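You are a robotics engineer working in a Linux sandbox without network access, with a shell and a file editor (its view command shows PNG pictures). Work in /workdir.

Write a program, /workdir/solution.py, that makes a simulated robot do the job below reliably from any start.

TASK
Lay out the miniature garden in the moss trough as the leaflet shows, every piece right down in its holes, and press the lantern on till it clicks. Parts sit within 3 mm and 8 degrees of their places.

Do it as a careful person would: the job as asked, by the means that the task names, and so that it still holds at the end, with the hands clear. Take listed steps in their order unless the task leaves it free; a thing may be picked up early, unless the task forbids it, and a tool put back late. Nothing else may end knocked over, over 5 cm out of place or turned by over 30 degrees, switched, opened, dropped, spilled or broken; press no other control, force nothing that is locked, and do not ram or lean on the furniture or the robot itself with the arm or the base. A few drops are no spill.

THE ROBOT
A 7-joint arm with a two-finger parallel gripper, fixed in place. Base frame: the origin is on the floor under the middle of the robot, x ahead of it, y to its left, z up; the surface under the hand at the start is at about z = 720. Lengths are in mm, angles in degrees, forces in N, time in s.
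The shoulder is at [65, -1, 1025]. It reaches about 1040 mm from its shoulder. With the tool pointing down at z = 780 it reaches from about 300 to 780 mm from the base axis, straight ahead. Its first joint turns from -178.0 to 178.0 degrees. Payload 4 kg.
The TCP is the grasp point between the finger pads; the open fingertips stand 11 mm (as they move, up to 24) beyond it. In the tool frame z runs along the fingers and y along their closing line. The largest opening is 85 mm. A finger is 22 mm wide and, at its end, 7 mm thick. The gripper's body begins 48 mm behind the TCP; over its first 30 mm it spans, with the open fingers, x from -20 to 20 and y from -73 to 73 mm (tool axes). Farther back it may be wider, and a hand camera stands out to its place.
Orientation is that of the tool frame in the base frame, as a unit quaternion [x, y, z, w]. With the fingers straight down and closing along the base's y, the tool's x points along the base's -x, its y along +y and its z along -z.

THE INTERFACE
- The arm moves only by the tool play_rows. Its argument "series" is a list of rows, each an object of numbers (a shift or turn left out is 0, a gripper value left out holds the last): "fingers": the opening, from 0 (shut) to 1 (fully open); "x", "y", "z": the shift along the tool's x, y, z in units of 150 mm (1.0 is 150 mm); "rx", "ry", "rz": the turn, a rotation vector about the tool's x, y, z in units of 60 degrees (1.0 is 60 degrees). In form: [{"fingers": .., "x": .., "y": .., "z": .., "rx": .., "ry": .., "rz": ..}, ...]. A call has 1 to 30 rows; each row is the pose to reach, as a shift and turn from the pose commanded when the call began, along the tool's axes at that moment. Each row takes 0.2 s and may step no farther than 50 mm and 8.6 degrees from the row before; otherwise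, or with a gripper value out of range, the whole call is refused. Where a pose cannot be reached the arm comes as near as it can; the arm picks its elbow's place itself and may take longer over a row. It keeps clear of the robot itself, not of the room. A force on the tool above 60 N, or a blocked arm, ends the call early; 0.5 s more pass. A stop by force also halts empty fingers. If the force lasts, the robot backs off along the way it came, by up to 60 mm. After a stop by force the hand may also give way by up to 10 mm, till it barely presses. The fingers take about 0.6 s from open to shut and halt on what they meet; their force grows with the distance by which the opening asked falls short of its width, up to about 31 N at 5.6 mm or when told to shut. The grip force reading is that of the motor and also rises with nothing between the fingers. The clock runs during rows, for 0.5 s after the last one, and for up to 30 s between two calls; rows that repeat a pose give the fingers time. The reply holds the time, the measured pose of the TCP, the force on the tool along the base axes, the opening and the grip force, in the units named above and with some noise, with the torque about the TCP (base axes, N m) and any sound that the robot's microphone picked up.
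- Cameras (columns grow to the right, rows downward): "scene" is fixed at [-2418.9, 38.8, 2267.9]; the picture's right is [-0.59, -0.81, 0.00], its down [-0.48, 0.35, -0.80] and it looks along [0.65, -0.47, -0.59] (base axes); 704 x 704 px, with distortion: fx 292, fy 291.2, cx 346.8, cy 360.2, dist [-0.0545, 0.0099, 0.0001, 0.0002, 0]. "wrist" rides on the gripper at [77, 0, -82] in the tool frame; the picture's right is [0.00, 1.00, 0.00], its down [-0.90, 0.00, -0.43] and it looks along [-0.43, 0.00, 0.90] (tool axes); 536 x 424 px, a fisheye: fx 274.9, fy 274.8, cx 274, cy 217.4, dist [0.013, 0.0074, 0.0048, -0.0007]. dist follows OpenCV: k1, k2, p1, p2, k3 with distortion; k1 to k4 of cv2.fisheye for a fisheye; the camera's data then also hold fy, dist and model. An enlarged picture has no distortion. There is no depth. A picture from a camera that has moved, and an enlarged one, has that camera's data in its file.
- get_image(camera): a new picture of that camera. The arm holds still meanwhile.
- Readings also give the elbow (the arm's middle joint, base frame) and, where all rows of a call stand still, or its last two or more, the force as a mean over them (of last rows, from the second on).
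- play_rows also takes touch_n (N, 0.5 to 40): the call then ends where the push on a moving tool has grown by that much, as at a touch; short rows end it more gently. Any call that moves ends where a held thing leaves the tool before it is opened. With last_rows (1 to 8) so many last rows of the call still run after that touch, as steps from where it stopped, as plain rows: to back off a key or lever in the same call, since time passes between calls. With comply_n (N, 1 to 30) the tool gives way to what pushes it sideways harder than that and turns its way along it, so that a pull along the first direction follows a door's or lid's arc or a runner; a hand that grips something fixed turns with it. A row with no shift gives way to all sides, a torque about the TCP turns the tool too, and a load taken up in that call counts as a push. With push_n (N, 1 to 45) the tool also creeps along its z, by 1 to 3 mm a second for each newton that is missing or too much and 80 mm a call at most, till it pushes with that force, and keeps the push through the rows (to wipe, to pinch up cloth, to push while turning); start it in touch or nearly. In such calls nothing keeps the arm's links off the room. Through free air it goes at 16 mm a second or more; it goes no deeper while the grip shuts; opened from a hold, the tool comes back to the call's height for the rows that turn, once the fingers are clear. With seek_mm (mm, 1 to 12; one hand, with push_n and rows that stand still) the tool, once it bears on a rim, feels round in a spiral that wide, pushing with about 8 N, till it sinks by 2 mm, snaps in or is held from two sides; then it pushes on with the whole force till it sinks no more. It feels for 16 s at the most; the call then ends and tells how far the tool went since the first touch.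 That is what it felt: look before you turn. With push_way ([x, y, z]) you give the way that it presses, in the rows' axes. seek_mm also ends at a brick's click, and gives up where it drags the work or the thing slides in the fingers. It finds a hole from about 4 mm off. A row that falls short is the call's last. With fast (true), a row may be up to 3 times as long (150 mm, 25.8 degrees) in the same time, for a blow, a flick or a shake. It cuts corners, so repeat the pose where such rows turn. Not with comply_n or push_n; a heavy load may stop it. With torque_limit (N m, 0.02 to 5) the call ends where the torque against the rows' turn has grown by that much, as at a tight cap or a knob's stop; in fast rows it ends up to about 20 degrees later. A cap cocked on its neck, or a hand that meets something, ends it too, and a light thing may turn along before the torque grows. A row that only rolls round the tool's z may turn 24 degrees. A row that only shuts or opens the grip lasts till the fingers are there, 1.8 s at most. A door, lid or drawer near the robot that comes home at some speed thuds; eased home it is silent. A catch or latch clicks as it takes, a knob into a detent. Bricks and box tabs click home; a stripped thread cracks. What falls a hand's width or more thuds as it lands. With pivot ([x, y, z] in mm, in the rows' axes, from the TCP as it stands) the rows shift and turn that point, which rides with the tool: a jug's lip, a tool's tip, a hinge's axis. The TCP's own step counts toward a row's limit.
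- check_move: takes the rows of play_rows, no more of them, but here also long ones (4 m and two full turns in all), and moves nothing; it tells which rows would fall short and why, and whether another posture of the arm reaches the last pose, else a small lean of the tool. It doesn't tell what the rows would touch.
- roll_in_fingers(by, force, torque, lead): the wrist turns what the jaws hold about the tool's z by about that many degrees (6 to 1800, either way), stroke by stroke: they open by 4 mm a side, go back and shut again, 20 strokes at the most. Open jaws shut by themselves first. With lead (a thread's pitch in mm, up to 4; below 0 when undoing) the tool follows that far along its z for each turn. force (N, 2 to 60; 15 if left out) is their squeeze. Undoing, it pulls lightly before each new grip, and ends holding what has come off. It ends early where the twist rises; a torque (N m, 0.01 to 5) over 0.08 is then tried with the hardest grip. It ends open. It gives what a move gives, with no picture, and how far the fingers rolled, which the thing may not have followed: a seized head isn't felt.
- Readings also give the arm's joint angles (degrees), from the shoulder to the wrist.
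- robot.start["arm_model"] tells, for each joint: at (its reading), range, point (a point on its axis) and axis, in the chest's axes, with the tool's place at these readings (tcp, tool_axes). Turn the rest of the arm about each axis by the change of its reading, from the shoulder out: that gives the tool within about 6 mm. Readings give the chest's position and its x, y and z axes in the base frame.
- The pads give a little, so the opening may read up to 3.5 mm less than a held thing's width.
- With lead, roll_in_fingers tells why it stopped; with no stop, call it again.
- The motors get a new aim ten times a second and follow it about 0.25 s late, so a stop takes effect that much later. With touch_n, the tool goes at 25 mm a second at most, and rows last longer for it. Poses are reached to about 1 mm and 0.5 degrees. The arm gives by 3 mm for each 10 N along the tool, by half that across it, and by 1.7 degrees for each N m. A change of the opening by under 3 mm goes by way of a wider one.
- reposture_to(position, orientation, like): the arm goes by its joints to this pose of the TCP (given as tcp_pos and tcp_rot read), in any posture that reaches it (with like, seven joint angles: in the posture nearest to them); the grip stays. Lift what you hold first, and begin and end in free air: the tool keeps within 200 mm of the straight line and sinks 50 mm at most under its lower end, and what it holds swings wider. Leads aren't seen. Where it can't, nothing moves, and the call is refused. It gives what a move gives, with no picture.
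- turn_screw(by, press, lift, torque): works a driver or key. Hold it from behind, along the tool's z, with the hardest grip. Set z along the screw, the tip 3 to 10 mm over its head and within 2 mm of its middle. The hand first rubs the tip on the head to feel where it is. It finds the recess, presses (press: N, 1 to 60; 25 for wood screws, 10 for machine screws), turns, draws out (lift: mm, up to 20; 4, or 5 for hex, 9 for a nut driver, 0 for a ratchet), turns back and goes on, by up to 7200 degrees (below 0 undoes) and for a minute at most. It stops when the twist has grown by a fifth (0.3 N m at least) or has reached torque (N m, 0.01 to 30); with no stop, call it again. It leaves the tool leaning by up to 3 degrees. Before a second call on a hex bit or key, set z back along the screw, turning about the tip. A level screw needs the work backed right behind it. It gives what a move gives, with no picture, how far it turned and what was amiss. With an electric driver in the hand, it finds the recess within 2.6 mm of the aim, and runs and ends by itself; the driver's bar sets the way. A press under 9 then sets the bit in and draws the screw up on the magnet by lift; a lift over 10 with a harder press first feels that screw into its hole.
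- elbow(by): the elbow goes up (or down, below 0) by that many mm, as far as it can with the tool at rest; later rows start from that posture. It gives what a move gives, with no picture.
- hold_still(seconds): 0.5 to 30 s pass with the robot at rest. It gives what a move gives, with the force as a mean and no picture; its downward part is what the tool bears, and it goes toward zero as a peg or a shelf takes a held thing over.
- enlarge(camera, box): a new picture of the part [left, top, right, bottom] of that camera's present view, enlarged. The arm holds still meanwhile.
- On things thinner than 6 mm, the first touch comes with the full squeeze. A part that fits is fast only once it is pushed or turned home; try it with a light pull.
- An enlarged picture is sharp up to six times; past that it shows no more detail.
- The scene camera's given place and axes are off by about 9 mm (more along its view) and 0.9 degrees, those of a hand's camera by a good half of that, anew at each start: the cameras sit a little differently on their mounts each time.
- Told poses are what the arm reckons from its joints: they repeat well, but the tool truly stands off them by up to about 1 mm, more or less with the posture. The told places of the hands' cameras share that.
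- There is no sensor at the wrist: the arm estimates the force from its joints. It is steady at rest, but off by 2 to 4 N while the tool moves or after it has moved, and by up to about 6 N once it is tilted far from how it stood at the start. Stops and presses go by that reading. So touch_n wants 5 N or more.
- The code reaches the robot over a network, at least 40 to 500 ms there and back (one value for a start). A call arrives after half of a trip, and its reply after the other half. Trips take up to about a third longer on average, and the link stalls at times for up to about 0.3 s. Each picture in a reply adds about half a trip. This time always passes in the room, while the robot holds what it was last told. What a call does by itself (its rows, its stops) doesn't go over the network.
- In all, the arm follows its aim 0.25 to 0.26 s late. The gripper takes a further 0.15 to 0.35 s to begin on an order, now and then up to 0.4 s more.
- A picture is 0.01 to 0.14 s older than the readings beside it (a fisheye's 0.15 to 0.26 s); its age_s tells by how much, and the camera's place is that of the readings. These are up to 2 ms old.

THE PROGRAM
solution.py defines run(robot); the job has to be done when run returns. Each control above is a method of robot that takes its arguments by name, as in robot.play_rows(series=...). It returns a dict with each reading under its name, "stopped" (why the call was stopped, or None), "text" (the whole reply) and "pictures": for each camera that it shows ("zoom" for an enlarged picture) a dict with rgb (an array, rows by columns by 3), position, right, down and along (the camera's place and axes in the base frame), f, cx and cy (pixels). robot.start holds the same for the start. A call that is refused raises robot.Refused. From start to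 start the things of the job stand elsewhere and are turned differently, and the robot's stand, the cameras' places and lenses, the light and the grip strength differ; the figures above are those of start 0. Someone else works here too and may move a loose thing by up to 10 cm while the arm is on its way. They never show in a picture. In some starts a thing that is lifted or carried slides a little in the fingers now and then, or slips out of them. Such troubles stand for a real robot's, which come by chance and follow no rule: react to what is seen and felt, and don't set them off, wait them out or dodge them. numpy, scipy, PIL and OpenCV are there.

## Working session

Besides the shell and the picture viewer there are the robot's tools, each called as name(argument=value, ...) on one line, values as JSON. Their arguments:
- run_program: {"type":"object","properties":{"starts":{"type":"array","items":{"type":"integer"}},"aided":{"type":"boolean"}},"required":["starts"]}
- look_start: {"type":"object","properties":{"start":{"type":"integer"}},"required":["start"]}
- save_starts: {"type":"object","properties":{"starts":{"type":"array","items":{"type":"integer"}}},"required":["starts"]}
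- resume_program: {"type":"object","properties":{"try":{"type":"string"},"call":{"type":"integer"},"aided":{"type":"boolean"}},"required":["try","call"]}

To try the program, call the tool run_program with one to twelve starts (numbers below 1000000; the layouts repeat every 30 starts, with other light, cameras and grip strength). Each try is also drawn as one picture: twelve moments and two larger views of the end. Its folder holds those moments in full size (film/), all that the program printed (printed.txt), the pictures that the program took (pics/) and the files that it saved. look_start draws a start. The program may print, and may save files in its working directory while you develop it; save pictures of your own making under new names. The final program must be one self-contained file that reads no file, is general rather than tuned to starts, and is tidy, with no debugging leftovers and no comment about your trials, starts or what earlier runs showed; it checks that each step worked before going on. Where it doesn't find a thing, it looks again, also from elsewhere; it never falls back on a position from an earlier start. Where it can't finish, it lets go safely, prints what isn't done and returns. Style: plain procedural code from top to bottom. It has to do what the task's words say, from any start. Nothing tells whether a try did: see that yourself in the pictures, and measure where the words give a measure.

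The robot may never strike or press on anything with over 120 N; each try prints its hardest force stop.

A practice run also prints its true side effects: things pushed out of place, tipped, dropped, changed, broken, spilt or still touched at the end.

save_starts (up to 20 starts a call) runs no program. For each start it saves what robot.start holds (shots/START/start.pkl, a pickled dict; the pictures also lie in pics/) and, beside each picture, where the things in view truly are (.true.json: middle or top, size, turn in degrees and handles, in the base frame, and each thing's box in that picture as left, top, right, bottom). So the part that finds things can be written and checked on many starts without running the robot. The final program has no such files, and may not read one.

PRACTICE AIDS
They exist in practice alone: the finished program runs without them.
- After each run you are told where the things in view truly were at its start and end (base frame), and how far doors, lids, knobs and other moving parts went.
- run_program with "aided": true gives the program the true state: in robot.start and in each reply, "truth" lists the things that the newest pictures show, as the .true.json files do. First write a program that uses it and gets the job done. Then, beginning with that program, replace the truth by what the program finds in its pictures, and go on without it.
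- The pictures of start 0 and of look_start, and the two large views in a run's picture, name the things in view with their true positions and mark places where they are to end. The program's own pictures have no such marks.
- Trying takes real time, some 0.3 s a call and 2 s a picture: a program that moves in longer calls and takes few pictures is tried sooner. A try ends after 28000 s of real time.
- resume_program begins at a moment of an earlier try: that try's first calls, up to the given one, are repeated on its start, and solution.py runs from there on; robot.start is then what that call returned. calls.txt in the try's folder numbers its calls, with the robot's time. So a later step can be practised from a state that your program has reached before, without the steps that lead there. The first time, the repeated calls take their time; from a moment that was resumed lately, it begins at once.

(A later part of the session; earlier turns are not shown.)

```bash
cd /workdir; cat src/a_geometry.py src/b_kit.py src/c_motion.py
```

```text
"""Lays out the miniature garden in the order of the leaflet.

Lengths are in mm and angles in degrees. A pose is a 4 x 4 matrix. Unless said otherwise it is
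given in the kit's frame: origin on the floor under the middle of the trough, x along the trough
to the right, y to the back, z up.
"""
from contextlib import suppress
from functools import lru_cache, partial
from itertools import product

import cv2
import numpy as np
from scipy import ndimage, sparse
from scipy.optimize import least_squares
from scipy.spatial import ConvexHull
from scipy.spatial.transform import Rotation

cv2.setNumThreads(1)

# ---------------------------------------------------------------- geometry

UP = np.array([0.0, 0.0, 1.0])


def length(v):
    return np.sqrt(np.einsum("...i,...i", v, v))


def unit(v):
    v = np.asarray(v, float)
    return v / (length(v)[..., None] + 1e-12)


def turn(vector):
    return Rotation.from_rotvec(np.array(vector, float), degrees=True).as_matrix()


def turn_about(axis, angle):
    return turn(np.multiply.outer(angle, np.eye(3)[axis]))


def turn_vector(rotation):
    return Rotation.from_matrix(rotation).as_rotvec(degrees=True)


def pose(place=(0, 0, 0), rotation=np.eye(3)):
    shape = np.broadcast_shapes(np.shape(place)[:-1], np.shape(rotation)[:-2])
    result = np.zeros(shape + (4, 4))
    result[..., :3, :3], result[..., :3, 3], result[..., 3, 3] = rotation, place, 1
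    return result


def inverse(frame):
    rotation = np.swapaxes(frame[..., :3, :3], -1, -2)
    return pose(-(rotation @ frame[..., :3, 3:])[..., 0], rotation)


def apply(frame, points):
    return np.asarray(points) @ frame[:3, :3].T + frame[:3, 3]


def shifted(frame, by):
    result = frame.copy()
    result[..., :3, 3] += by
    return result


def nudged(frame, step, pivot):
    """The frame turned by step[3:] about the pivot and shifted by step[:3]."""
    rotation = turn(step[3:6])
    return pose(pivot + step[:3] - rotation @ pivot, rotation) @ frame


def angle_between(a, b):
    return np.degrees(np.arccos(np.clip((unit(a) * unit(b)).sum(-1), -1, 1)))


def frame_along(z, x_hint):
    """A rotation with the given z axis and its x axis as near the hint as can be."""
    z = unit(z)
    y = unit(np.cross(z, x_hint))
    return np.stack([np.cross(y, z), y, np.broadcast_to(z, y.shape)], -1)


def least_turn(a, b):
    """The smallest rotation that takes direction a to direction b."""
    return turn(unit(np.cross(a, b) + [1e-9, 0, 0]) * angle_between(a, b))


def directions(count):
    z = 1 - (2 * np.arange(count) + 1) / count
    around = np.arange(count) * np.pi * (3 - np.sqrt(5))
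    return np.c_[np.sqrt(1 - z * z) * np.cos(around), np.sqrt(1 - z * z) * np.sin(around), z]


# ---------------------------------------------------------------- solids
# A solid is a union of convex blocks, each given by its colour and its corners.

def box(colour, xs, ys, zs):
    return colour, np.array([(x, y, z) for x in xs for y in ys for z in zs], float)


def span(middle, width):
    return middle - width / 2, middle + width / 2


def lathe(colour, profile, x=0.0, y=0.0, sides=20):
    around = (np.arange(sides) + 0.5) * 2 * np.pi / sides
    return colour, np.array([(x + r * np.cos(a), y + r * np.sin(a), z) for r, z in profile for a in around])


def prism_x(colour, xs, outline):
    return colour, np.array([(x, y, z) for x in xs for y, z in outline], float)


def prism_y(colour, ys, outline):
    return colour, np.array([(x, y, z) for y in ys for x, z in outline], float)


def placed(frame, blocks):
    return [(colour, apply(frame, points)) for colour, points in blocks]


def make_solid(blocks, spacing=1.5):
    """Collects the faces of the blocks and points along their edges."""
    planes, balls, edges = [], [], []
    corners = np.concatenate([points for _, points in blocks])
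    offset = 0
    for _, points in blocks:
        hull = ConvexHull(points)
        planes.append(np.float32(np.unique(hull.equations.round(5) + 0.0, axis=0)))
        balls.append(np.r_[points.mean(0), length(points - points.mean(0)).max() + 0.5])
        normals = hull.equations[:, :3]
        for k in range(3):
            other = hull.neighbors[:, k]
            bent = ((normals * normals[other]).sum(1) < 0.9999) & (other > np.arange(len(other)))
            ends = np.delete(hull.simplices, k, axis=1) + offset
            edges.append(np.c_[ends, normals, normals[other]][bent])
        offset += len(points)
    edges = np.concatenate(edges)
    ends = edges[:, :2].astype(int)
    along = corners[ends[:, 1]] - corners[ends[:, 0]]
    counts = np.maximum(1, np.round(length(along) / spacing)).astype(int)
    index = np.repeat(np.arange(len(edges)), counts)
    share = np.concatenate([(np.arange(n) + 0.5) / n for n in counts])
    middle = (corners.min(0) + corners.max(0)) / 2
    return {
        "blocks": blocks, "corners": corners, "middle": middle, "radius": length(corners - middle).max(),
        "planes": planes, "balls": np.array(balls),
        "colours": np.array([COLOUR_INDEX[colour] for colour, _ in blocks]),
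        "edge": corners[ends[index, 0]] + along[index] * share[:, None],
        "tangent": unit(along)[index], "faces": edges[index, 2:].reshape(-1, 2, 3),
        "weight": (length(along) / counts / spacing)[index],
        "ends": ends[index], "share": share,  # DEV
    }


def cast(solid, origin, targets):
    """Where rays from the origin first meet the solid: share of the way to the target, colour, normal."""
    rays = np.float32(targets - origin)
    depth, colour, normal = np.full(len(rays), 9.0, np.float32), np.full(len(rays), -1), np.zeros((len(rays), 3))
    balls = np.float32(solid["balls"] - np.r_[origin, 0])
    touch = (balls[:, :3] ** 2).sum(1) - balls[:, 3] ** 2
    within = balls[:, :3] @ (rays.T / length(rays)) > np.where(touch > 0, np.sqrt(abs(touch)), -np.inf)[:, None]
    for block in np.flatnonzero(within.any(1)):
        planes, near = solid["planes"][block], np.flatnonzero(within[block])
        height = planes[:, :3] @ np.float32(origin) + planes[:, 3]
        front = height > 0
        if front.any():
            rate = (planes[:, :3] / -np.where(front, height, np.minimum(height, -1e-6))[:, None]) @ rays[near].T
            entry = rate[front].min(0)
            hit = np.flatnonzero((entry > rate[~front].max(0)) & (entry * depth[near] > 1))
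            depth[near[hit]], colour[near[hit]] = 1 / entry[hit], solid["colours"][block]
            normal[near[hit]] = planes[front][rate[:, hit][front].argmin(0), :3]
    return depth, colour, normal


def distance(solid, points):
    """How far the points are outside the solid, erring low near corners."""
    points = np.float32(points).reshape(-1, 3).T
    return np.min([(p[:, :3] @ points + p[:, 3:]).max(0) for p in solid["planes"]], axis=0)


def add_skin(solid, count):
    """Adds evenly spread points of the outer surface, with their normals and colours."""
    random = np.random.default_rng(0)
    hulls = [ConvexHull(points) for _, points in solid["blocks"]]
    triangles = np.concatenate([hull.points[hull.simplices] for hull in hulls])
    normals = np.concatenate([hull.equations[:, :3] for hull in hulls])
    colours = np.repeat(solid["colours"], [len(hull.simplices) for hull in hulls])
    area = np.cumsum(length(np.cross(triangles[:, 1] - triangles[:, 0], triangles[:, 2] - triangles[:, 0])))
    chosen = random.permutation(np.searchsorted(area, (np.arange(count) + 0.5) / count * area[-1]))
    points = np.einsum("nk,nkj->nj", random.dirichlet([1, 1, 1], count), triangles[chosen])
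    outer = distance(solid, points + 0.1 * normals[chosen]) > 0.05
    solid.update(skin=points[outer], skin_normal=normals[chosen][outer], skin_colour=colours[chosen][outer])
    return solid


def visible_edges(solid, eye):
    """The edge points that show from the eye, with the colour on their left and right (-1: none)."""
    sight = unit(solid["edge"] - eye)
    facing = np.einsum("nfj,nj->nf", solid["faces"], sight) < 0
    sharp = (solid["faces"][:, 0] * solid["faces"][:, 1]).sum(1) < 0.72
    index = np.flatnonzero((facing[:, 0] != facing[:, 1]) | (sharp & facing.any(1)))
    points = solid["edge"][index]
    aside = 0.45 * unit(np.cross(sight[index], solid["tangent"][index]))
    depth, colour, normal = cast(solid, eye, np.concatenate([points, points - aside, points + aside]))
    depth, colour, normal = depth.reshape(3, -1), colour.reshape(3, -1), normal.reshape(3, -1, 3)
    depth = (depth - 1) * length(points - eye)
    marked = (colour[1] != colour[2]) | ((normal[1] * normal[2]).sum(1) < 0.6) | (abs(depth[1] - depth[2]) > 8)
    keep = (depth[0] > -0.3) & marked
    return index[keep], colour[1:, keep].T


# ---------------------------------------------------------------- the kit

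# Look of each material: log brightness, redness and blueness, then the spread of the three.
COLOURS = {
    "white": (5.05, 0.12, -0.21, 0.25, 0.06, 0.06), "stone": (4.65, 0.12, -0.22, 0.30, 0.06, 0.06),
    "red": (4.58, 1.37, -0.23, 0.25, 0.24, 0.10), "glass": (4.50, -0.02, -0.03, 0.35, 0.15, 0.14),
    "thatch": (4.70, 0.39, -0.97, 0.22, 0.05, 0.07), "brown": (4.35, 0.50, -0.45, 0.27, 0.10, 0.13),
    "brick": (4.49, 0.62, -0.40, 0.22, 0.16, 0.06), "clay": (4.65, 0.86, -0.68, 0.22, 0.05, 0.06),
    "water": (4.25, -0.33, 0.13, 0.18, 0.11, 0.07), "brass": (4.57, 0.43, -1.04, 0.40, 0.13, 0.22),
    "tan": (4.89, 0.30, -0.55, 0.22, 0.04, 0.04), "green": (3.73, -0.63, -0.81, 0.24, 0.14, 0.12),
    "black": (3.90, 0.10, -0.14, 0.28, 0.10, 0.11), "amber": (4.68, 0.47, -1.34, 0.18, 0.06, 0.13),
    "blue": (4.58, -0.46, 0.36, 0.28, 0.11, 0.08), "tile": (4.55, 0.94, -0.35, 0.24, 0.14, 0.11),
    "cream": (5.05, 0.17, -0.54, 0.18, 0.05, 0.06), "bench": (4.52, 0.33, -0.41, 0.19, 0.03, 0.04),
    "board": (4.83, 0.29, -0.54, 0.22, 0.035, 0.04), "cork": (4.94, 0.39, -0.55, 0.20, 0.04, 0.045),
    "moss": (4.21, -0.30, -1.30, 0.24, 0.09, 0.25), "hole": (3.90, 0.05, -0.14, 0.45, 0.10, 0.20),
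    "steel": (4.00, 0.12, -0.16, 0.45, 0.11, 0.14), "rail": (4.60, 1.00, -0.36, 0.25, 0.28, 0.10),
    "any": (4.40, 0.25, -0.45, 0.60, 0.50, 0.45),
}
COLOUR_INDEX = {name: i for i, name in enumerate(COLOURS)}
COLOUR_TABLE = np.float32(list(COLOURS.values()))

BENCH, BOARD, RACK, MOSS = 720.0, 730.0, 744.0, 762.0
PEG = 12.0
SIDES = (-1, 1)


def peg(x=0.0):
    return lathe("brass", [(2, 0), (3, 1), (3, PEG)], x, sides=14)


def cottage_blocks():
    blocks = [box("stone", (-25, 25), (-20, 20), (0, 19)), box("white", (-25, 25), (-20, 20), (19, 33)),
              box("red", (-17, -5), (-20.6, -20), (17, 43)), box("glass", span(11, 13), (-20.4, -20), span(36, 13))]
    for s in SIDES:
        blocks += [box("white", (s * 15.4, s * 25), (-20, 20), (33, 54)),
                   box("white", (-15.4, 15.4), (s * 10.4, s * 20), (33, 54)),
                   box("glass", (s * 25, s * 25.4), span(0, 13), span(36, 13))]
    return blocks


def roof_blocks():
    gable = [(-26, 16), (26, 16), (0, 38)]
    return [box("brown", (-15, 15), (-10, 10), (0, 8)), box("thatch", (-28, 28), (-26, 26), (8, 16)),
            prism_x("thatch", (-28, 7.5), gable), prism_x("thatch", (18.5, 28), gable),
            *[prism_x("thatch", (7.5, 18.5), [(s * 26, 16), (s * 5.5, 16), (s * 5.5, 33.35)]) for s in SIDES]]


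def canopy_blocks():
    axle = lathe("brown", [(2.4, -19), (2.4, 19)], 44, sides=10)[1][:, ::-1]
    return [peg(-23.5), peg(23.5), ("brown", axle),
            prism_x("tile", (-28, 28), [(-17, 52.2), (17, 52.2), (-17, 60), (17, 60), (0, 71)]),
            *[box("brown", span(s * 23.5, 8.8), span(0, 8.8), (PEG, 52.2)) for s in SIDES]]


def bridge_blocks():
    arch = [(x, 25 - 9 * (x / 28) ** 2) for x in np.linspace(-28, 28, 9)]
    rail = [(x, 34 - 9.6 * (x / 26.7) ** 2) for x in np.linspace(-26.7, 26.7, 7)]
    blocks = [peg(-21), peg(21), prism_y("tan", (-12, 12), [(-28, PEG), (28, PEG)] + arch)]
    for s in SIDES:
        ys = span(s * 10.5, 1.8)
        blocks += [prism_y("rail", ys, [(x, z + d * 1.3) for x, z in rail[i:i + 2] for d in SIDES]) for i in range(6)]
        blocks += [box("rail", span(x, 1.9), ys, (15, 34 - 9.6 * (x / 26.7) ** 2)) for x in np.linspace(-25.8, 25.8, 5)]
    return blocks


def seat_blocks():
    return [peg(-14), peg(14), box("blue", (-20, 20), (-8, 8), (21, 24)), box("blue", (-20, 20), (5, 7.8), (24, 38)),
            *[box("blue", span(s * 14, 9), span(0, 13.8), (PEG, 21)) for s in SIDES]]


def fence_blocks():
    picket = [(-2.5, 15), (2.5, 15), (-2.5, 37.2), (2.5, 37.2), (0, 40.8)]
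    return [peg(-20), peg(20), box("white", (-27, 27), (-4.5, 4.5), (PEG, 15)),
            box("white", (-26, 26), (-2, 2), (28, 31)),
            *[prism_y("white", (-1.45, 1.45), [(x + i * 7.83, z) for x, z in picket]) for i in range(-3, 4)]]


BLOCKS = {
    "cottage": cottage_blocks(), "roof": roof_blocks(), "canopy": canopy_blocks(), "bridge": bridge_blocks(),
    "seat": seat_blocks(), "fence": fence_blocks(),
    "chimney": [box("brick", (-5, 5), (-5, 5), (0, 36)), lathe("clay", [(3.3, 36), (3.1, 42)], sides=12)],
    "well": [lathe("stone", [(16, 0), (16, 31), (15, 32)], sides=28),
             lathe("water", [(11.4, 31), (11.4, 32.1)], sides=28)],
    "fir": [peg(), lathe("brown", [(5, PEG), (5, 26)]), lathe("green", [(18, 26), (9.8, 42)]),
            lathe("green", [(15, 42), (8.6, 57)]), lathe("green", [(11, 57), (0.9, 86)])],
    "post": [peg(), lathe("black", [(8, PEG), (8, 17), (6, 21)]), lathe("black", [(6, 21), (6, 52)]),
             lathe("brass", [(3, 52), (3, 57.6), (2, 59.5)], sides=14)],
    "lantern": [lathe("black", [(7.5, 0), (7.5, 8)]), lathe("amber", [(7.5, 8), (8.4, 20)]),
                lathe("black", [(9.5, 20), (9.5, 21.5), (2, 28)])],
    "toadstool": [peg(), lathe("white", [(6.5, PEG), (5, 30)]),
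                  lathe("red", [(12, 30), (12.2, 35), (10.7, 39), (8, 42), (1, 44)])],
}
PEG_XS = {"canopy": (-23.5, 23.5), "bridge": (-21, 21), "seat": (-14, 14), "fence": (-20, 20),
          "fir": (0,), "post": (0,), "toadstool": (0,)}
KEY_COLOURS = {"cottage": ["white"], "roof": ["thatch"], "fir": ["green"], "seat": ["blue"], "canopy": ["tile"],
               "fence": ["white"], "well": ["stone", "water"], "toadstool": ["red"], "chimney": ["brick", "clay"],
               "lantern": ["black", "amber"], "post": ["black"], "bridge": ["rail", "brass"]}
ROUND = ("well", "fir", "post", "lantern", "toadstool")
# Turns about its upright axis that leave a piece as it is.
SYMMETRY = {"cottage": [0], "roof": [0], "seat": [0], "canopy": [0, 180], "bridge": [0, 180], "fence": [0, 180],
            "chimney": [0, 90, 180, 270], **{kind: list(range(0, 360, 15)) for kind in ROUND}}

# The leaflet, step by step: the piece, the piece that it sits on, and the place of its foot on that or in the trough.
LEAFLET = [
    ("cottage", None, (-90, 46, MOSS - 14)),
    ("roof", "cottage", (0, 0, 46)),
    ("chimney", "roof", (13, 0, 16)),
    ("well", None, (88, 50, MOSS - 14)),
    ("canopy", None, (88, 50, MOSS - PEG)),
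< truncated lines 324-443 >
..."ledges"] = ledges[ledges[:, 2] > BENCH + 5]


@lru_cache(None)
def outline_points(kind):
    """A few hundred points that stand in for a piece in checks for room."""
    solid = solid_of(kind)
    points = np.r_[solid["corners"], solid["edge"], solid["skin"]]
    points = points[np.argsort(-length(points - solid["middle"]))]
    return points[np.unique(np.floor(points / 5), axis=0, return_index=True)[1]]


def middle_of(piece):
    return apply(piece["pose"], solid_of(piece["kind"])["middle"])


def others(job, *left_out):
    return [p for p in job["pieces"] if p["pose"] is not None and not any(p is q for q in left_out)]


def spread(frames, points):
    """The points as each of the frames places them."""
    frames = np.float32(frames)
    return np.float32(points) @ frames[:, :3, :3].transpose(0, 2, 1) + frames[:, None, :3, 3]


def least_distance(solid, points, wanted, enough):
    """For each row of points, the least distance of the wanted ones from the solid."""
    gaps = np.full(wanted.shape, enough, np.float32)
    if wanted.any():
        gaps[wanted] = distance(solid, points[wanted])
    return gaps.min(1, initial=enough)


def hand_to_points(tools, gap, points, enough=25):
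    local = spread(inverse(tools), points)
    x, y, z = abs(local[..., 0]), abs(local[..., 1]), local[..., 2]
    near = (z < 25 + enough) & (y < 75 + enough) & (x < np.where(z > enough - 70, 20, 105) + enough)
    return least_distance(hand_solid(round(gap)), local, near, enough)


def hand_to_room(job, tools, gap, enough=25):
    hand = hand_solid(round(gap))
    points = spread(tools, hand["corners"])
    near = (points[..., 2] < MOSS + enough) | (abs(points[..., 0]) > 465 - enough) | (points[..., 1] > 150 - enough)
    return least_distance(job["room"], points, near, enough)


def points_near(job, pieces, tools, reach):
    points = np.concatenate([job["ledges"]] + [apply(p["pose"], outline_points(p["kind"])) for p in pieces])
    places = tools[:, :3, 3]
    return points[((points > places.min(0) - reach) & (points < places.max(0) + reach)).all(1)]


def piece_clearance(job, piece, poses, room=True, enough=25):
    """How far the piece stays from the other pieces, and from the room, in each of the poses."""
    points = spread(poses, outline_points(piece["kind"]))
    gaps = least_distance(job["room"], points, np.full(points.shape[:2], room), enough)
    for other in others(job, piece):
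        solid = solid_of(other["kind"])
        near = length(points - middle_of(other)) < solid["radius"] + enough
        gaps = np.minimum(gaps, least_distance(solid, apply(inverse(other["pose"]), points), near, enough))
    return gaps


def clearance(job, tools, gap):
    """How far the hand, with what it holds, stays from everything in each of the tool poses."""
    held = job["held"]
    gaps = np.minimum(hand_to_room(job, tools, gap),
                      hand_to_points(tools, gap, points_near(job, others(job, held), tools, 260)))
    if held is not None:
        gaps = np.minimum(gaps, piece_clearance(job, held, tools @ job["hold"]))
    return gaps


# ---------------------------------------------------------------- the arm

JOINT_LIMITS = np.array([175, 126, 175, 145, 175, 117, 175])
TOOL_DOWN = np.diag([1.0, -1.0, -1.0])


def arm_sizes(start):
    model = start["arm_model"]
    first, shoulder, _, elbow, _, wrist, _ = np.array(model["point"])
    return (np.r_[first[:2], shoulder[2]] + start["chest position"],
            length(elbow - shoulder), length(wrist - elbow), length(model["tcp"] - wrist))


def joint_angles(job, tools, swivel=0.0):
    """Joint angles for the tool poses, with the elbow up and swung aside by the swivel; elbow 0 if out of reach."""
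    shoulder, upper, fore, hand = job["arm"]
    tools = job["kit"] @ tools
    wrist = tools[:, :3, 3] - hand * tools[:, :3, 2] - shoulder
    out, far = unit(wrist), np.clip(length(wrist), 150, upper + fore - 1e-3)[:, None]
    rise = unit(UP - out * out[:, 2:])
    rise = rise * np.cos(np.radians(swivel)) + np.cross(out, rise) * np.sin(np.radians(swivel))
    ahead = (upper ** 2 - fore ** 2 + far ** 2) / (2 * far)
    elbow = out * ahead + rise * np.sqrt(upper ** 2 - ahead ** 2)
    angles, frame = [], np.eye(3)[None]
    for sign, limb in ((1, elbow), (-1, out * far - elbow), (-1, tools[:, :3, 2])):
        local = (limb[:, None] @ frame)[:, 0]
        around, bend = np.degrees(np.arctan2(local[:, 1], local[:, 0])), angle_between(local, UP)
        frame = frame @ turn_about(2, around) @ turn_about(1, bend)
        angles += [sign * around, bend]
    local = (-tools[:, None, :3, 0] @ frame)[:, 0]
    return np.stack(angles + [-np.degrees(np.arctan2(local[:, 1], local[:, 0]))], 1)


def jacobian(job, angles):
    """How the tool shifts and turns (base axes) with each joint."""
    model, frame, points, axes = job["model"], np.eye(4), [], []
    for point, axis, rotation in zip(model["point"], model["axis"], turn((angles - model["at"])[:, None] * model["axis"])):
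        points.append(apply(frame, point))
        axes.append(frame[:3, :3] @ axis)
        frame = frame @ pose(point - rotation @ point, rotation)
    return np.c_[np.radians(np.cross(axes, apply(frame, model["tcp"]) - points)), axes].T


def joints_along(job, tools):
    """The joint angles that the arm will take through the poses, moving its joints as little as it can."""
    tools = job["kit"] @ np.r_[[tool_pose(job)], tools]
    swings = turn_vector(tools[1:, :3, :3] @ tools[:-1, :3, :3].transpose(0, 2, 1))
    angles = [np.array(job["reply"]["joint angles"])]
    for step in np.c_[np.diff(tools[:, :3, 3], axis=0), swings]:
        halfway = angles[-1] + np.linalg.pinv(jacobian(job, angles[-1])) @ step / 2
        angles.append(angles[-1] + np.linalg.pinv(jacobian(job, halfway)) @ step)
    return np.array(angles)


def wrapped(angle):
    return (angle + 180) % 360 - 180


def wrist_trouble(q):
    """0 for a wrist bent the usual way, 1 for one that is nearly straight or bent back."""
    return np.clip(np.maximum(2 - q[:, 5] / 15, abs(q[:, 4]) / 30 - 2.5), 0, 1)


def arm_strain(job, tools):
    """0 where the arm is at ease, growing toward its limits, infinite beyond them."""
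    q = joint_angles(job, tools)
    spare = np.min([q[:, 3] - 12, JOINT_LIMITS[3] - 5 - q[:, 3], JOINT_LIMITS[5] - 5 - q[:, 5]], axis=0)
    radius = length((job["kit"] @ tools)[:, :2, 3])
    strain = np.clip(1 - spare / 14, 0, 1) + 0.6 * wrist_trouble(q) + np.clip(abs(wrapped(q[:, 4] + q[:, 6])) / 40 - 3.5, 0, 1)
    return np.where((spare > 0) & (radius > 290), strain, np.inf)


def robot_foot(job):
    return apply(inverse(job["kit"]), job["arm"][0] * [1, 1, 0])


def tool_pose(job):
    reply = job["reply"]
    return inverse(job["kit"]) @ pose(reply["tcp_pos"], Rotation.from_quat(reply["tcp_rot"]).as_matrix())


def finger_gap(job):
    return job["reply"]["finger_gap"]


def as_rows(job, tools):
    steps = inverse(tool_pose(job)) @ np.asarray(tools)
    values = np.c_[steps[:, :3, 3] / 150, turn_vector(steps[:, :3, :3]) / 60]
    return [dict(zip(("x", "y", "z", "rx", "ry", "rz"), row.tolist())) for row in values]


def opening(gap):
    return {"fingers": float(np.clip(gap / OPEN, 0, 1))}


def line(start, end, step=40.0):
    """Tool poses along the straight way, a row apart."""
    shift, swing = end[:3, 3] - start[:3, 3], turn_vector(end[:3, :3] @ start[:3, :3].T)
    count = int(max(length(shift) / step, length(swing) / 7.5)) + 1
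    share = np.arange(1, count + 1)[:, None] / count
    return pose(start[:3, 3] + share * shift, turn(share * swing) @ start[:3, :3])


def play(job, rows, **options):
    try:
        job["reply"] = job["robot"].play_rows(series=rows, **options)
    except job["robot"].Refused as reason:
        raise Setback(f"the move was refused ({reason})")
    sound = job["reply"]["text"].partition("heard:")[2].partition("\n")[0]
    job["clicked"] |= "snap" in sound or "click" in sound


def short_of(job, tool):
    return length(tool_pose(job)[:3, 3] - tool[:3, 3])


def follow(job, tools, gap=None):
    """Runs through the poses and comes to rest in the last one; the fingers move once there is room for that."""
    tools = np.concatenate([tools, tools[-1:], tools[-1:]])
    moving = np.zeros(len(tools), bool) if gap is None else np.logical_or.accumulate(clearance(job, tools, gap) > 8)
    for part in np.array_split(np.arange(len(tools)), -(-len(tools) // 30)):
        play(job, [dict(row, **opening(gap)) if moving[i] else row for i, row in zip(part, as_rows(job, tools[part]))])
        if job["reply"]["stopped"] or short_of(job, tools[part[-1]]) > 12:
            raise Setback(f"the arm stopped short ({job['reply']['stopped']})")


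def move_straight(job, tool, step=40.0):
    follow(job, line(tool_pose(job), tool, step))


def set_fingers(job, gap):
    play(job, [opening(gap)])


def lean_and_twist(tool):
    lean = least_turn(-UP, tool[:3, 2])
    across = lean.T @ tool[:3, 0]
    return turn_vector(lean), np.degrees(np.arctan2(across[1], across[0]))


def crossing(start, end, long_way, bulge):
    """Tool poses from start to end, twisting the short or the long way round, with the bulge as an added lean halfway."""
    (lean, twist), (end_lean, end_twist) = lean_and_twist(start), lean_and_twist(end)
    swing = wrapped(end_twist - twist)
    swing -= 360 * np.sign(swing) * long_way
    shift = end[:3, 3] - start[:3, 3]
    share = np.linspace(0, 1, 41)[:, None]
    for _ in range(2):
        leans = lean + share * (end_lean - lean) + np.sin(np.pi * share) * bulge
        rotations = turn(leans) @ turn_about(2, twist + share[:, 0] * swing) @ TOOL_DOWN
        tools = pose(start[:3, 3] + share * shift, rotations)
        rate = length(turn_vector(rotations[1:] @ rotations[:-1].transpose(0, 2, 1))).max() * (len(share) - 1)
        share = np.linspace(0, 1, int(max(length(shift) / 38, rate / 7.5)) + 2)[:, None]
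    return tools


def clear_route(job, tools, gap):
    """The crossing, raised as far as it takes to pass over everything; None if that is not enough."""
    start, end = tools[0], tools[-1]
    halfway = shifted(tools[1:], (tools[0, :3, 3] - tools[1, :3, 3]) / 2)
    for floor in np.arange(min(start[2, 3], end[2, 3]), max(1120, start[2, 3] + 1), 12):
        raised = np.concatenate([tools, halfway])
        raised[:, 2, 3] = np.maximum(raised[:, 2, 3], floor)
        if all(clearance(job, raised, g).min() >= 12 for g in {round(gap), round(finger_gap(job))}):
            raised = raised[:len(tools)]
            return np.concatenate([line(start, raised[0]), raised[1:], line(raised[-1], end, 25)])
    return None


def within_limits(job, tools):
    """Whether the arm gets through the poses smoothly, with no joint at its end, and leaves its wrist the usual way."""
    q = joints_along(job, tools)
    return ((abs(q) < np.maximum(JOINT_LIMITS - 2, abs(q[0]) + 1)).all() and abs(np.diff(q, axis=0)).max() < 22
            and q[:, 3].min() > min(6, q[0, 3] - 1) and (q[-1, 5] > 0 or wrist_trouble(joint_angles(job, tools[-1:]))[0] > 0))


def robot_agrees(job, tools):
    picks = np.unique(np.linspace(0, len(tools) - 1, min(len(tools), 30)).round().astype(int))
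    try:
        reply = job["robot"].check_move(series=as_rows(job, tools[picks]))
    except job["robot"].Refused:
        log("check refused")  # DEV
        return False
    if "short" in reply["text"]: log("CHECK", reply["text"][:300])  # DEV
    return "short" not in reply["text"]


def find_route(job, tool, gap, onward, fussy=True):
    """A clear route that the arm can take, and from which it can go on to the onward pose."""
    ahead = line(tool, onward, 15)
    out = unit(tool[:3, 3] - robot_foot(job) - tool[2, 3] * UP)
    for bulge, long_way in product((0, 25, -25, 45, -45), (False, True)):
        tools = crossing(tool_pose(job), tool, long_way, bulge * out)
        if not fussy or within_limits(job, np.r_[tools, ahead]):
            route = clear_route(job, tools, gap)
            if route is not None and (not fussy or within_limits(job, route)) and robot_agrees(job, np.r_[route, ahead]):
                return route
    return None


def easy_pose(job, toward, radius, height):
    """The tool pointing down with the wrist unwound, that far out from the robot toward the point."""
    foot = robot_foot(job)
    out = unit((toward - foot) * [1, 1, 0])
    return pose(foot + radius * out + height * UP, frame_along(-UP, out))


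def change_posture(job, toward):
    """Goes by the joints to an easy posture high above the bench."""
    for radius, height in ((430, 1000), (350, 1080), (500, 1060)):
        tool = easy_pose(job, toward, radius, height)
        base = job["kit"] @ tool
        with suppress(job["robot"].Refused):
            job["reply"] = job["robot"].reposture_to(
                position=base[:3, 3].tolist(), orientation=Rotation.from_matrix(base[:3, :3]).as_quat().tolist(),
                like=joint_angles(job, tool[None])[0].tolist())
            return not job["reply"]["stopped"]
    return False


def raise_elbow(job):
    """Keeps the elbow up, away from the furniture, as the plans assume."""
    shoulder, upper, _, _ = job["arm"]
    sag = shoulder[2] + upper * np.cos(np.radians(joint_angles(job, tool_pose(job)[None])[0, 1])) - job["reply"]["elbow"][2]
    if sag > 25:
        log("elbow", sag, job["reply"]["joint angles"])  # DEV
        with suppress(job["robot"].Refused):
            job["reply"] = job["robot"].elbow(by=float(sag))
        log("  now", job["reply"]["joint angles"])  # DEV


def untangle(job, tool, fully):
    """Makes a halt in an easy pose on the way to the tool pose; fully: high up, with a fresh posture."""
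    here = tool_pose(job)
    between = np.clip((here + tool)[:3, 3] / 2, [-250, -80, 0], [300, 30, 950])
    radius = np.clip(length((between - robot_foot(job))[:2]), 470, 600)
    halt = easy_pose(job, between, 430, 1000) if fully else easy_pose(job, between, radius, max(between[2], 920))
    route = find_route(job, halt, finger_gap(job), halt, fussy=not fully)
    log("untangle", fully, route is not None, job["reply"]["joint angles"], joint_angles(job, tool[None]).round())  # DEV
    if route is not None:
        follow(job, route)
    elif fully:
        for goal in (shifted(here, max(halt[2, 3] - here[2, 3], 0) * UP), pose(halt[:3, 3], here[:3, :3])):
            play(job, as_rows(job, line(tool_pose(job), goal)))
    if fully and tool_pose(job)[2, 3] > 950:
        change_posture(job, between)


def travel(job, tool, gap=None, onward=None):
    """Takes the tool to the pose over everything in its way."""
    for attempt in range(3):
        if attempt:
            untangle(job, tool, fully=attempt == 2)
        raise_elbow(job)
        route = find_route(job, tool, gap or finger_gap(job), tool if onward is None else onward, fussy=attempt < 2)
        if route is not None:
            return follow(job, route, gap)
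    raise Setback("the arm finds no way there")
```

```bash
cd /workdir; sed -n 100,210p src/b_kit.py; sed -n 1,22p src/c_motion.py
```

```text
SYMMETRY = {"cottage": [0], "roof": [0], "seat": [0], "canopy": [0, 180], "bridge": [0, 180], "fence": [0, 180],
            "chimney": [0, 90, 180, 270], **{kind: list(range(0, 360, 15)) for kind in ROUND}}

# The leaflet, step by step: the piece, the piece that it sits on, and the place of its foot on that or in the trough.
LEAFLET = [
    ("cottage", None, (-90, 46, MOSS - 14)),
    ("roof", "cottage", (0, 0, 46)),
    ("chimney", "roof", (13, 0, 16)),
    ("well", None, (88, 50, MOSS - 14)),
    ("canopy", None, (88, 50, MOSS - PEG)),
    ("bridge", None, (24, -8, MOSS - PEG)),
    ("fir", None, (-18, 56, MOSS - PEG)),
    ("post", None, (-40, -16, MOSS - PEG)),
    ("lantern", "post", (0, 0, 52)),
    ("toadstool", None, (112, -8, MOSS - PEG)),
    ("toadstool", None, (74, -28, MOSS - PEG)),
    ("seat", None, (-98, -20, MOSS - PEG)),
    ("fence", None, (-96, -66, MOSS - PEG)),
    ("fence", None, (-34, -66, MOSS - PEG)),
    ("fence", None, (94, -66, MOSS - PEG)),
]
# The holes of the two racks beside the trough, where a piece can stand for a new grip.
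RACK_SLOTS = {"fir": [(-320, 85)], "seat": [(-320, 15)], "post": [(-345, -70)], "canopy": [(320, 90)],
              "bridge": [(320, 25)], "toadstool": [(215, 25), (215, -35)],
              "fence": [(320, -35), (320, -90), (222, -90)]}
RACK_POCKETS = {"cottage": (-215, 85, BOARD), "roof": (-215, 0, RACK - 8), "chimney": (-215, -85, BOARD),
                "well": (215, 90, BOARD)}
RINGS = np.array([(x + dx, y, MOSS) for kind, _, (x, y, _) in LEAFLET for dx in PEG_XS.get(kind, ())])
RACK_HOLES = np.array([(x + dx, y, RACK) for kind in RACK_SLOTS for x, y in RACK_SLOTS[kind] for dx in PEG_XS[kind]])

GROUND = [box("bench", (-465, 465), (-260, 490), (600, BENCH)), box("board", (-410, 410), (-145, 145), (700, BOARD)),
          *[box("cork", (s * 175, s * 375), (-122.5, 122.5), (700, RACK)) for s in SIDES]]
TROUGH = [box("clay", (-139, 139), (-94, 94), (700, MOSS))]
# Room to keep out of: the counter and the next table, what stands on them, the cloth, the wall and its shelf.
FURNITURE = [box("any", (-1500, -475), (-110, 600), (600, 880)), box("any", (-1500, -535), (-150, 600), (600, 960)),
             box("any", (475, 1500), (-900, 600), (600, 752)), box("any", (630, 1500), (-900, 600), (600, 1050)),
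             box("any", (-400, -140), (320, 600), (600, 790)),
             box("any", (-1500, 1500), (480, 600), (600, 2000)), box("any", (-1500, 1500), (220, 600), (1220, 2000))]
TENT = [prism_x("any", (-210, 210), [(-96.5, 0), (96.5, 0), (0, 265)])]


def disc(colour, x, y, z, radius, lift):
    return lathe(colour, [(radius, z - 0.1), (radius, z + lift)], x, y, sides=24 if radius > 10 else 16)


def trough_marks():
    """The moss, stream, rings and holes, as thin blocks on top of the trough."""
    blocks = [box("moss", (-133, 133), (-88, 88), (750, MOSS + 0.02)), box("any", (7, 42), (-88, 88), (750, MOSS + 0.03)),
              box("hole", span(-90, 51), span(46, 41), (MOSS - 0.1, MOSS + 0.06)), disc("hole", 88, 50, MOSS, 16.6, 0.06)]
    for ring in RINGS:
        blocks += [disc("cream", *ring, 6.1, 0.04), disc("hole", *ring, 3.7, 0.06)]
    return blocks


def rack_marks():
    blocks = [disc("board", *RACK_POCKETS["well"][:2], RACK, 16.6, 0.06)]
    for kind, (width, depth) in (("cottage", (51, 41)), ("roof", (31, 21)), ("chimney", (11, 11))):
        x, y, _ = RACK_POCKETS[kind]
        blocks.append(box("board", span(x, width), span(y, depth), (RACK - 0.1, RACK + 0.06)))
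    return blocks + [disc("hole", *hole, 3.7, 0.06) for hole in RACK_HOLES]


@lru_cache(None)
def solid_of(kind):
    return add_skin(make_solid(BLOCKS[kind]), 1500)


# ---------------------------------------------------------------- the hand

OPEN = 85.0


def finger_tip(gap):
    """How far the fingertips stand beyond the TCP."""
    return np.sqrt(57.5 ** 2 - (gap / 2 - 5.6) ** 2) - 33


def link(half_width, a, b, radius):
    along = unit(np.subtract(b, a)) * radius
    across = along[::-1] * [1, -1]
    corners = [end + s * across * k + out * along * m
               for end, out in ((a, -1), (b, 1)) for s in SIDES for k, m in ((1, 0.4), (0.4, 1))]
    return prism_x("steel", (-half_width, half_width), corners)


def finger_blocks(gap):
    """The finger on the +y side, in the tool's frame."""
    y, tip = gap / 2, finger_tip(gap)
    joint, heel = np.array([y + 7.6, tip - 44.5]), np.array([y + 25.6, tip - 51])
    swing = np.arctan2(37, 44) - np.arctan2(joint[0] - 13.2, joint[1] + 77.5) - 0.12
    crank = np.array([30.6 + 31.7 * np.cos(swing), -83.5 + 31.7 * np.sin(swing)])
    return [box("steel", (-11, 11), (y, y + 7.3), (tip - 37.5, tip)),
            prism_x("steel", (-7.5, 7.5), [(y + 7, tip - 6), (y + 12.5, tip - 6), (y + 14, tip - 12),
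                                           (y + 14, tip - 44), (y + 7, tip - 44)]),
            link(13.5, joint, heel, 6.5), link(19.5, np.array([13.2, -77.5]), joint, 6.3), link(13.5, crank, heel, 6.5)]


def palm_blocks():
    camera = apply(pose((77, 0, -82), turn_about(1, -25.5)), box("steel", (-14, 14), (-14, 14), (-28, 0))[1])
    return [box("steel", (-19, 19), (-44, 44), (-100, -72)), box("steel", (-15, 15), (-26, 26), (-75, -48)),
            lathe("steel", [(41, -150), (41, -92)], sides=8), box("steel", (-57, -30), (-20, 20), (-125, -77)),
            ("steel", np.r_[camera, box("steel", (30, 31), (-8, 8), (-125, -108))[1]]),
            box("steel", (0, 85), (-48, 48), (-185, -130)), lathe("steel", [(52, -370), (52, -145)], sides=8)]


@lru_cache(64)
def hand_solid(gap):
    finger = finger_blocks(gap)
    return make_solid(finger + [(colour, points * [1, -1, 1]) for colour, points in finger] + palm_blocks(), 8)


# ---------------------------------------------------------------- room for the hand
# "job" is a dict with the robot, its last reply, the calibration and all that is known of the pieces.

class Setback(Exception):
    """A step did not work out; the piece is tried again from a new look."""


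def set_room(job):
    """Takes in where the trough and the leaflet stand; till the leaflet is found, it is given a wide berth."""
    trough = placed(job["trough"], TROUGH)
    scenery = GROUND + rack_marks() + trough + placed(job["trough"], trough_marks())
    if job["tent"] is None:
        card = [prism_x("any", (-220, 470), [(150, BENCH), (450, BENCH), (245, 990), (450, 990)])]
    else:
        card = placed(job["tent"], TENT)
        scenery += card
    job["scenery"], job["room"] = make_solid(scenery, 500), make_solid(GROUND + FURNITURE + trough + card, 500)
    ledges = make_solid(GROUND[1:] + trough + card, 8)["edge"]
    job["ledges"] = ledges[ledges[:, 2] > BENCH + 5]


@lru_cache(None)
```

```bash
cd /workdir; cat src/g_planning.py
```

```text
# ---------------------------------------------------------------- choosing grips

# Ways to grip each piece: the axis along which the fingers close, the width there, the point that the pads
# have to cover (across, up), and how much less welcome that is than the best way.
GRIPS = {
    "cottage": [("x", 50.8, 0, 43, 0), ("y", 40.6, 0, 43, 0), ("x", 50.8, 0, 22, 1), ("y", 40.6, 0, 22, 1)],
    "roof": [("x", 56, 0, 20, 0), ("y", 52, 0, 13, 0.3)],
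    "chimney": [("y", 10, 0, 30, 0), ("y", 10, 0, 20, 1)],
    "well": [("y", 32, 0, 27, 0), ("y", 32, 0, 14, 1)],
    "canopy": [("x", 56, 0, 59, 0), ("y", 34, 0, 57, 0.3), ("x", 55.8, 0, 40, 0.5)],
    "bridge": [("y", 24, 0, 22, 0), ("x", 56, 0, 15, 0.5), ("x", 56, -7, 15, 1), ("x", 56, 7, 15, 1)],
    "fir": [("y", 32.5, 0, 42.3, 0), ("y", 36, 0, 26.3, 0.3), ("y", 24.5, 0, 57.3, 1.5)],
    "post": [("y", 12, 0, 42, 0), ("y", 12, 0, 33, 0)],
    "lantern": [("y", 19, 0, 20.7, 0)],
    "toadstool": [("y", 24.4, 0, 33, 0)],
    "seat": [("y", 16, 0, 23, 0), ("x", 40, 3, 24, 0), ("x", 40, 6.4, 31, 0.7), ("x", 40, -3, 22.5, 0.7)],
    "fence": [("y", 4, 0, 29.5, 0), ("x", 52, 0, 29.5, 3), ("x", 54, -2, 13.5, 3), ("x", 54, 2, 13.5, 3)],
}
GRIP = np.dtype([("tool", float, (4, 4)), ("width", float), ("cost", float)])
# Turns about its x axis in which a piece can be put down on flat ground for a new grip.
RESTING = {"cottage": (0, 90, -90), "roof": (0, 27, -27, 90, -90), "chimney": (0, 90), "well": (0, 90),
           "canopy": (75,), "bridge": (90, 50), "fir": (104,), "post": (93,), "lantern": (0, 84), "toadstool": (73,),
           "seat": (83, -83), "fence": (90,)}
DEPTHS = {"cottage": 14, "roof": 8, "chimney": 22, "well": 14, "lantern": 8}
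SPARE_SPOTS = np.array([(x * s, y, RACK) for s in SIDES
                        for x, y in ((270, -40), (270, 5), (270, 55), (285, -80), (325, -25))])
APPROACH = 55.0
PICK_SPARE, RELEASE_SPARE = 13.0, 8.0
REGRIP_COST = 5.0


def backed(tools, by):
    return shifted(tools, -by * tools[..., :3, 2])


def grips_across(kind, point, rotations, width, cost, slack):
    """Of the tool attitudes (piece's frame) with the pads over the point, those that grip the piece cleanly."""
    index, depth, aside = [a.ravel() for a in np.meshgrid(range(len(rotations)), [3.5, 6.5, 11], [-6.5, 0, 6.5])]
    grips = np.zeros(len(index), GRIP)
    grips["tool"] = pose(point, rotations[index]) @ pose(np.c_[aside, 0 * aside, depth - finger_tip(width)])
    grips["width"], grips["cost"] = width, cost + np.interp(depth, [3.5, 6.5, 11], [2, 0.5, 0]) + abs(aside) / 6
    grips = grips[hand_to_points(grips["tool"], width, outline_points(kind), 3) > -slack]
    for back in (0, 15, 30):
        grips = grips[hand_to_points(backed(grips["tool"], back), width + RELEASE_SPARE, outline_points(kind), 3) > 3.2 - slack]
    return grips


@lru_cache(None)
def usual_grips(kind):
    flips = turn_about(2, [0] if 180 in SYMMETRY[kind] else [0, 180])
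    rotations = (flips[:, None] @ TOOL_DOWN @ turn_about(1, np.arange(-180, 180, 7.5))).reshape(-1, 3, 3)
    return np.concatenate([
        grips_across(kind, (0, across, up) if axis == "x" else (across, 0, up),
                     turn_about(2, 90 * (axis == "x")) @ rotations, width, cost, 0.7)
        for axis, width, across, up, cost in GRIPS[kind]])


def makeshift_grips(job, piece):
    """Grips between any two points that jut out opposite each other, for getting a piece out of a tight corner."""
    solid, up = solid_of(piece["kind"]), piece["pose"][2, :3]
    points = np.float32(np.r_[solid["skin"], solid["edge"][::2]])
    a, b = points[job["random"].integers(len(points), size=(2, 30000))]
    fitting = (abs(unit(b - a) @ up) < 0.35) & (length(b - a) > 2.5) & (length(b - a) < 66)
    middles, ways, widths = ((a + b) / 2)[fitting], unit(b - a)[fitting], length(b - a)[fitting]
    costs = np.zeros(len(widths))
    for i, (middle, way, width) in enumerate(zip(middles, ways, widths)):
        along = (points - middle) @ way
        bulge = abs(along[length(points - middle) ** 2 - along ** 2 < 49]).max() - width / 2
        lever = length(np.cross(solid["skin"].mean(0) - middle, way))
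        costs[i] = 1.5 + 2 * bulge + lever / 6 if bulge < 1 else np.inf
    found = [np.zeros(0, GRIP)]
    while len(found) < 40 and np.isfinite(costs).any():
        i = costs.argmin()
        level = frame_along(ways[i], -up)[:, [1, 2, 0]]
        rotations = (level @ turn_about(2, [0, 180])[:, None] @ turn_about(1, np.arange(-45, 46, 15.0))).reshape(-1, 3, 3)
        found.append(grips_across(piece["kind"], middles[i], rotations, round(float(widths[i])), costs[i], 1.5))
        costs[(length(middles - middles[i]) < 7) & (abs(ways @ ways[i]) > 0.96)] = np.inf
    return np.concatenate(found)


def present_grip(job):
    return np.array([(inverse(job["hold"]), finger_gap(job), 0)], GRIP)


def lean_cost(tools):
    lean = angle_between(tools[..., :3, 2], -UP)
    return (lean / 38) ** 2 + (lean / 57) ** 8


def grip_costs(job, piece, frames, grips, spare, least=1.2):
    """For each grip, the least cost of having the hand on the piece in one of the frames, and which frame that is."""
    tools = frames[:, None] @ grips["tool"]
    lean = angle_between(tools[..., :3, 2], -UP)
    costs = np.full(lean.shape, np.inf)
    points = points_near(job, others(job, piece), frames, 230)
    offset = points - apply(frames[0], solid_of(piece["kind"])["middle"])
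    points = points[offset[:, 2] > 0.3 * length(offset[:, :2]) - 60]
    for width in np.unique(grips["width"]):
        index = np.flatnonzero((grips["width"] == width) & (lean < 72))
        if not len(index):
            continue
        trial = tools.reshape(-1, 4, 4)[index]
        cost, room = 2 * arm_strain(job, trial) + lean_cost(trial), np.full(len(index), 9.0)
        for failed in piece["failed"]:
            apart = inverse(failed) @ trial
            cost += 3 * np.exp(-length(apart[:, :3, 3]) / 30 - length(turn_vector(apart[:, :3, :3])) / 25)
        for back, lift, gap in ((0, 0, width), (0, 0, width + spare), (20, 0, width + spare), (45, 0, width + spare), (0, 18, width)):
            moved = shifted(backed(trial, back), lift * UP)
            for check in (partial(hand_to_room, job), partial(hand_to_points, points=points)):
                alive = np.isfinite(cost) & (room > least)
                room[alive] = np.minimum(room[alive], check(moved[alive], gap, enough=9))
        costs.flat[index] = np.where(room > least, cost + 3 * np.exp((1.2 - room) / 1.8), np.inf)
    return costs.min(0), frames[costs.argmin(0)]


def same_poses(kind, frame):
    """All poses that look the same; for a round piece one of them has a level y axis."""
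    if kind in ROUND:
        frame = pose(frame[:3, 3], frame_along(frame[:3, 2], UP + [1e-4, 0, 0]))
    return frame @ pose(rotation=turn_about(2, SYMMETRY[kind]))


# A stop is a way to leave a piece: its poses there, how deep it is put in and how far short of the bottom that is.

def hole_stops(kind, frame, final):
    """A piece may be let go right down in its holes or, where the fingers are in the way, partly in."""
    depth = DEPTHS.get(kind, PEG)
    frames = same_poses(kind, frame)[::2 if kind in ROUND else 1]
    shorts = [(0, 0)] if kind == "lantern" else [(0, 0), (0.3 * depth, 2), (0.55 * depth, 3.5)]
    return [dict(frames=shifted(frames, short * UP), depth=depth - short, short=short, cost=cost, final=final)
            for short, cost in shorts]


def spare_stops(job, piece):
    """Places on the racks where the piece can be put down for a new grip."""
    kind, solid, stops = piece["kind"], solid_of(piece["kind"]), []
    for home in rack_poses(kind):
        for spin in [0] if 180 in SYMMETRY[kind] else [0, 180]:
            frame = home @ pose(rotation=turn_about(2, spin))
            if piece_clearance(job, piece, np.array([shifted(frame, lift * UP) for lift in (0, 15, 30)]), room=False).min() > 4:
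                stops += hole_stops(kind, frame, False)
    spots = [spot for spot in SPARE_SPOTS if is_free(job, piece, spot, solid["radius"] + 20)]
    for spot in sorted(spots, key=lambda s: abs(length(apply(job["kit"], s)[:2]) - 560) + length(s - middle_of(piece)) / 4)[:2]:
        for tilt in RESTING[kind]:
            for rotation in turn_about(2, np.arange(0, 360, 45.0)) @ turn_about(0, tilt):
                foot = np.r_[(rotation @ solid["middle"])[:2], (solid["corners"] @ rotation[2]).min()]
                frame = pose(spot - foot, rotation)
                if piece_clearance(job, piece, frame[None], room=False)[0] > 14:
                    frames = same_poses(kind, frame)[::12 if kind in ROUND else 1]
                    stops.append(dict(frames=frames, depth=0, short=0, cost=1, final=False))
    return stops


def leave_costs(job, piece, stop, grips):
    return grip_costs(job, piece, stop["frames"], grips, RELEASE_SPARE if stop["final"] else PICK_SPARE)


def with_onward_costs(job, piece, spare, final):
    """The spare stops, their costs raised by what it takes to get from there to a final one in one or two moves."""
    grips, stops = usual_grips(piece["kind"]), final + spare
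    there = np.array([leave_costs(job, piece, stop, grips)[0] for stop in stops])
    seated = np.maximum.accumulate([i * (stop["short"] == 0) for i, stop in enumerate(stops)])
    own = np.array([stop["cost"] for stop in stops])
    to_go = np.r_[np.zeros(len(final)), np.full(len(spare), np.inf)]
    for _ in range(2):
        onward = (there + (own + to_go)[:, None]).min(0) + grips["cost"]
        to_go[len(final):] = REGRIP_COST + (there[seated] + onward).min(1)[len(final):]
    return [dict(stop, cost=cost) for stop, cost in zip(stops, own + to_go)][len(final):]


def best_move(job, piece, stops, grips, best=None):
    """The cheapest move that takes the piece to one of the stops in one of the grips, unless the one given is."""
    best = best or {"cost": np.inf}
    if job["held"] is piece:
        pick, starts = np.zeros(1), piece["pose"][None]
    else:
        pick, starts = grip_costs(job, piece, same_poses(piece["kind"], piece["pose"]), grips, PICK_SPARE)
    for stop in sorted(stops, key=lambda stop: stop["cost"]):
        worth = np.flatnonzero(pick + grips["cost"] + stop["cost"] < best["cost"])
        if len(worth):
            leave, ends = leave_costs(job, piece, stop, grips[worth])
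            total = (pick + grips["cost"])[worth] + leave + stop["cost"]
            i, k = worth[total.argmin()], total.argmin()
            if total[k] < best["cost"]:
                best = dict(stop, start=starts[i], end=ends[k], grip=grips["tool"][i], width=grips["width"][i], cost=total[k])
                best["note"] = "tilt %.0f total %.1f pick %.1f own %.1f leave %.1f stop %.1f w %.0f lean %.0f -> %.0f %s short %.0f" % (angle_between(piece["pose"][:3, 2], UP), total[k], pick[i], grips["cost"][i], leave[k], stop["cost"], best["width"], *[angle_between((f @ best["grip"])[:3, 2], -UP) for f in (starts[i], ends[k])], "final" if stop["final"] else "%s tilt %.0f" % (ends[k][:3, 3].round(), angle_between(ends[k][:3, 2], UP)), stop["short"])  # DEV
    return best


def plan_move(job, piece):
    """Tries the plain grips from above, then all usual ones, then a stop on the racks, then makeshift grips."""
    grips, final = usual_grips(piece["kind"]), hole_stops(piece["kind"], goal_of(job, piece), True)
    move = best_move(job, piece, final[:1], grips[grips["cost"] + lean_cost(grips["tool"]) < grips["cost"].min() + 1.3])
    if move["cost"] > 3.5:
        move = best_move(job, piece, final, grips[lean_cost(grips["tool"]) < 7], move)
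    if move["cost"] > REGRIP_COST + 3:
        spare = with_onward_costs(job, piece, spare_stops(job, piece), final)
        move = best_move(job, piece, spare, grips, move)
        flat = [stop for stop in spare if not stop["depth"] and stop["cost"] + 4 < move["cost"]]
        if flat:
            before = move["cost"]  # DEV
            move = best_move(job, piece, flat, makeshift_grips(job, piece), move)
            if move["cost"] < before: move["note"] += " MAKESHIFT %.1f" % before  # DEV
    if not np.isfinite(move["cost"]):
        raise Setback("there is no room to grip it")
    log("plan", piece["kind"], move["note"])  # DEV
    return move


def goal_of(job, piece):
    return (job["trough"] if piece["host"] is None else piece["host"]["pose"]) @ pose(piece["place"])
```

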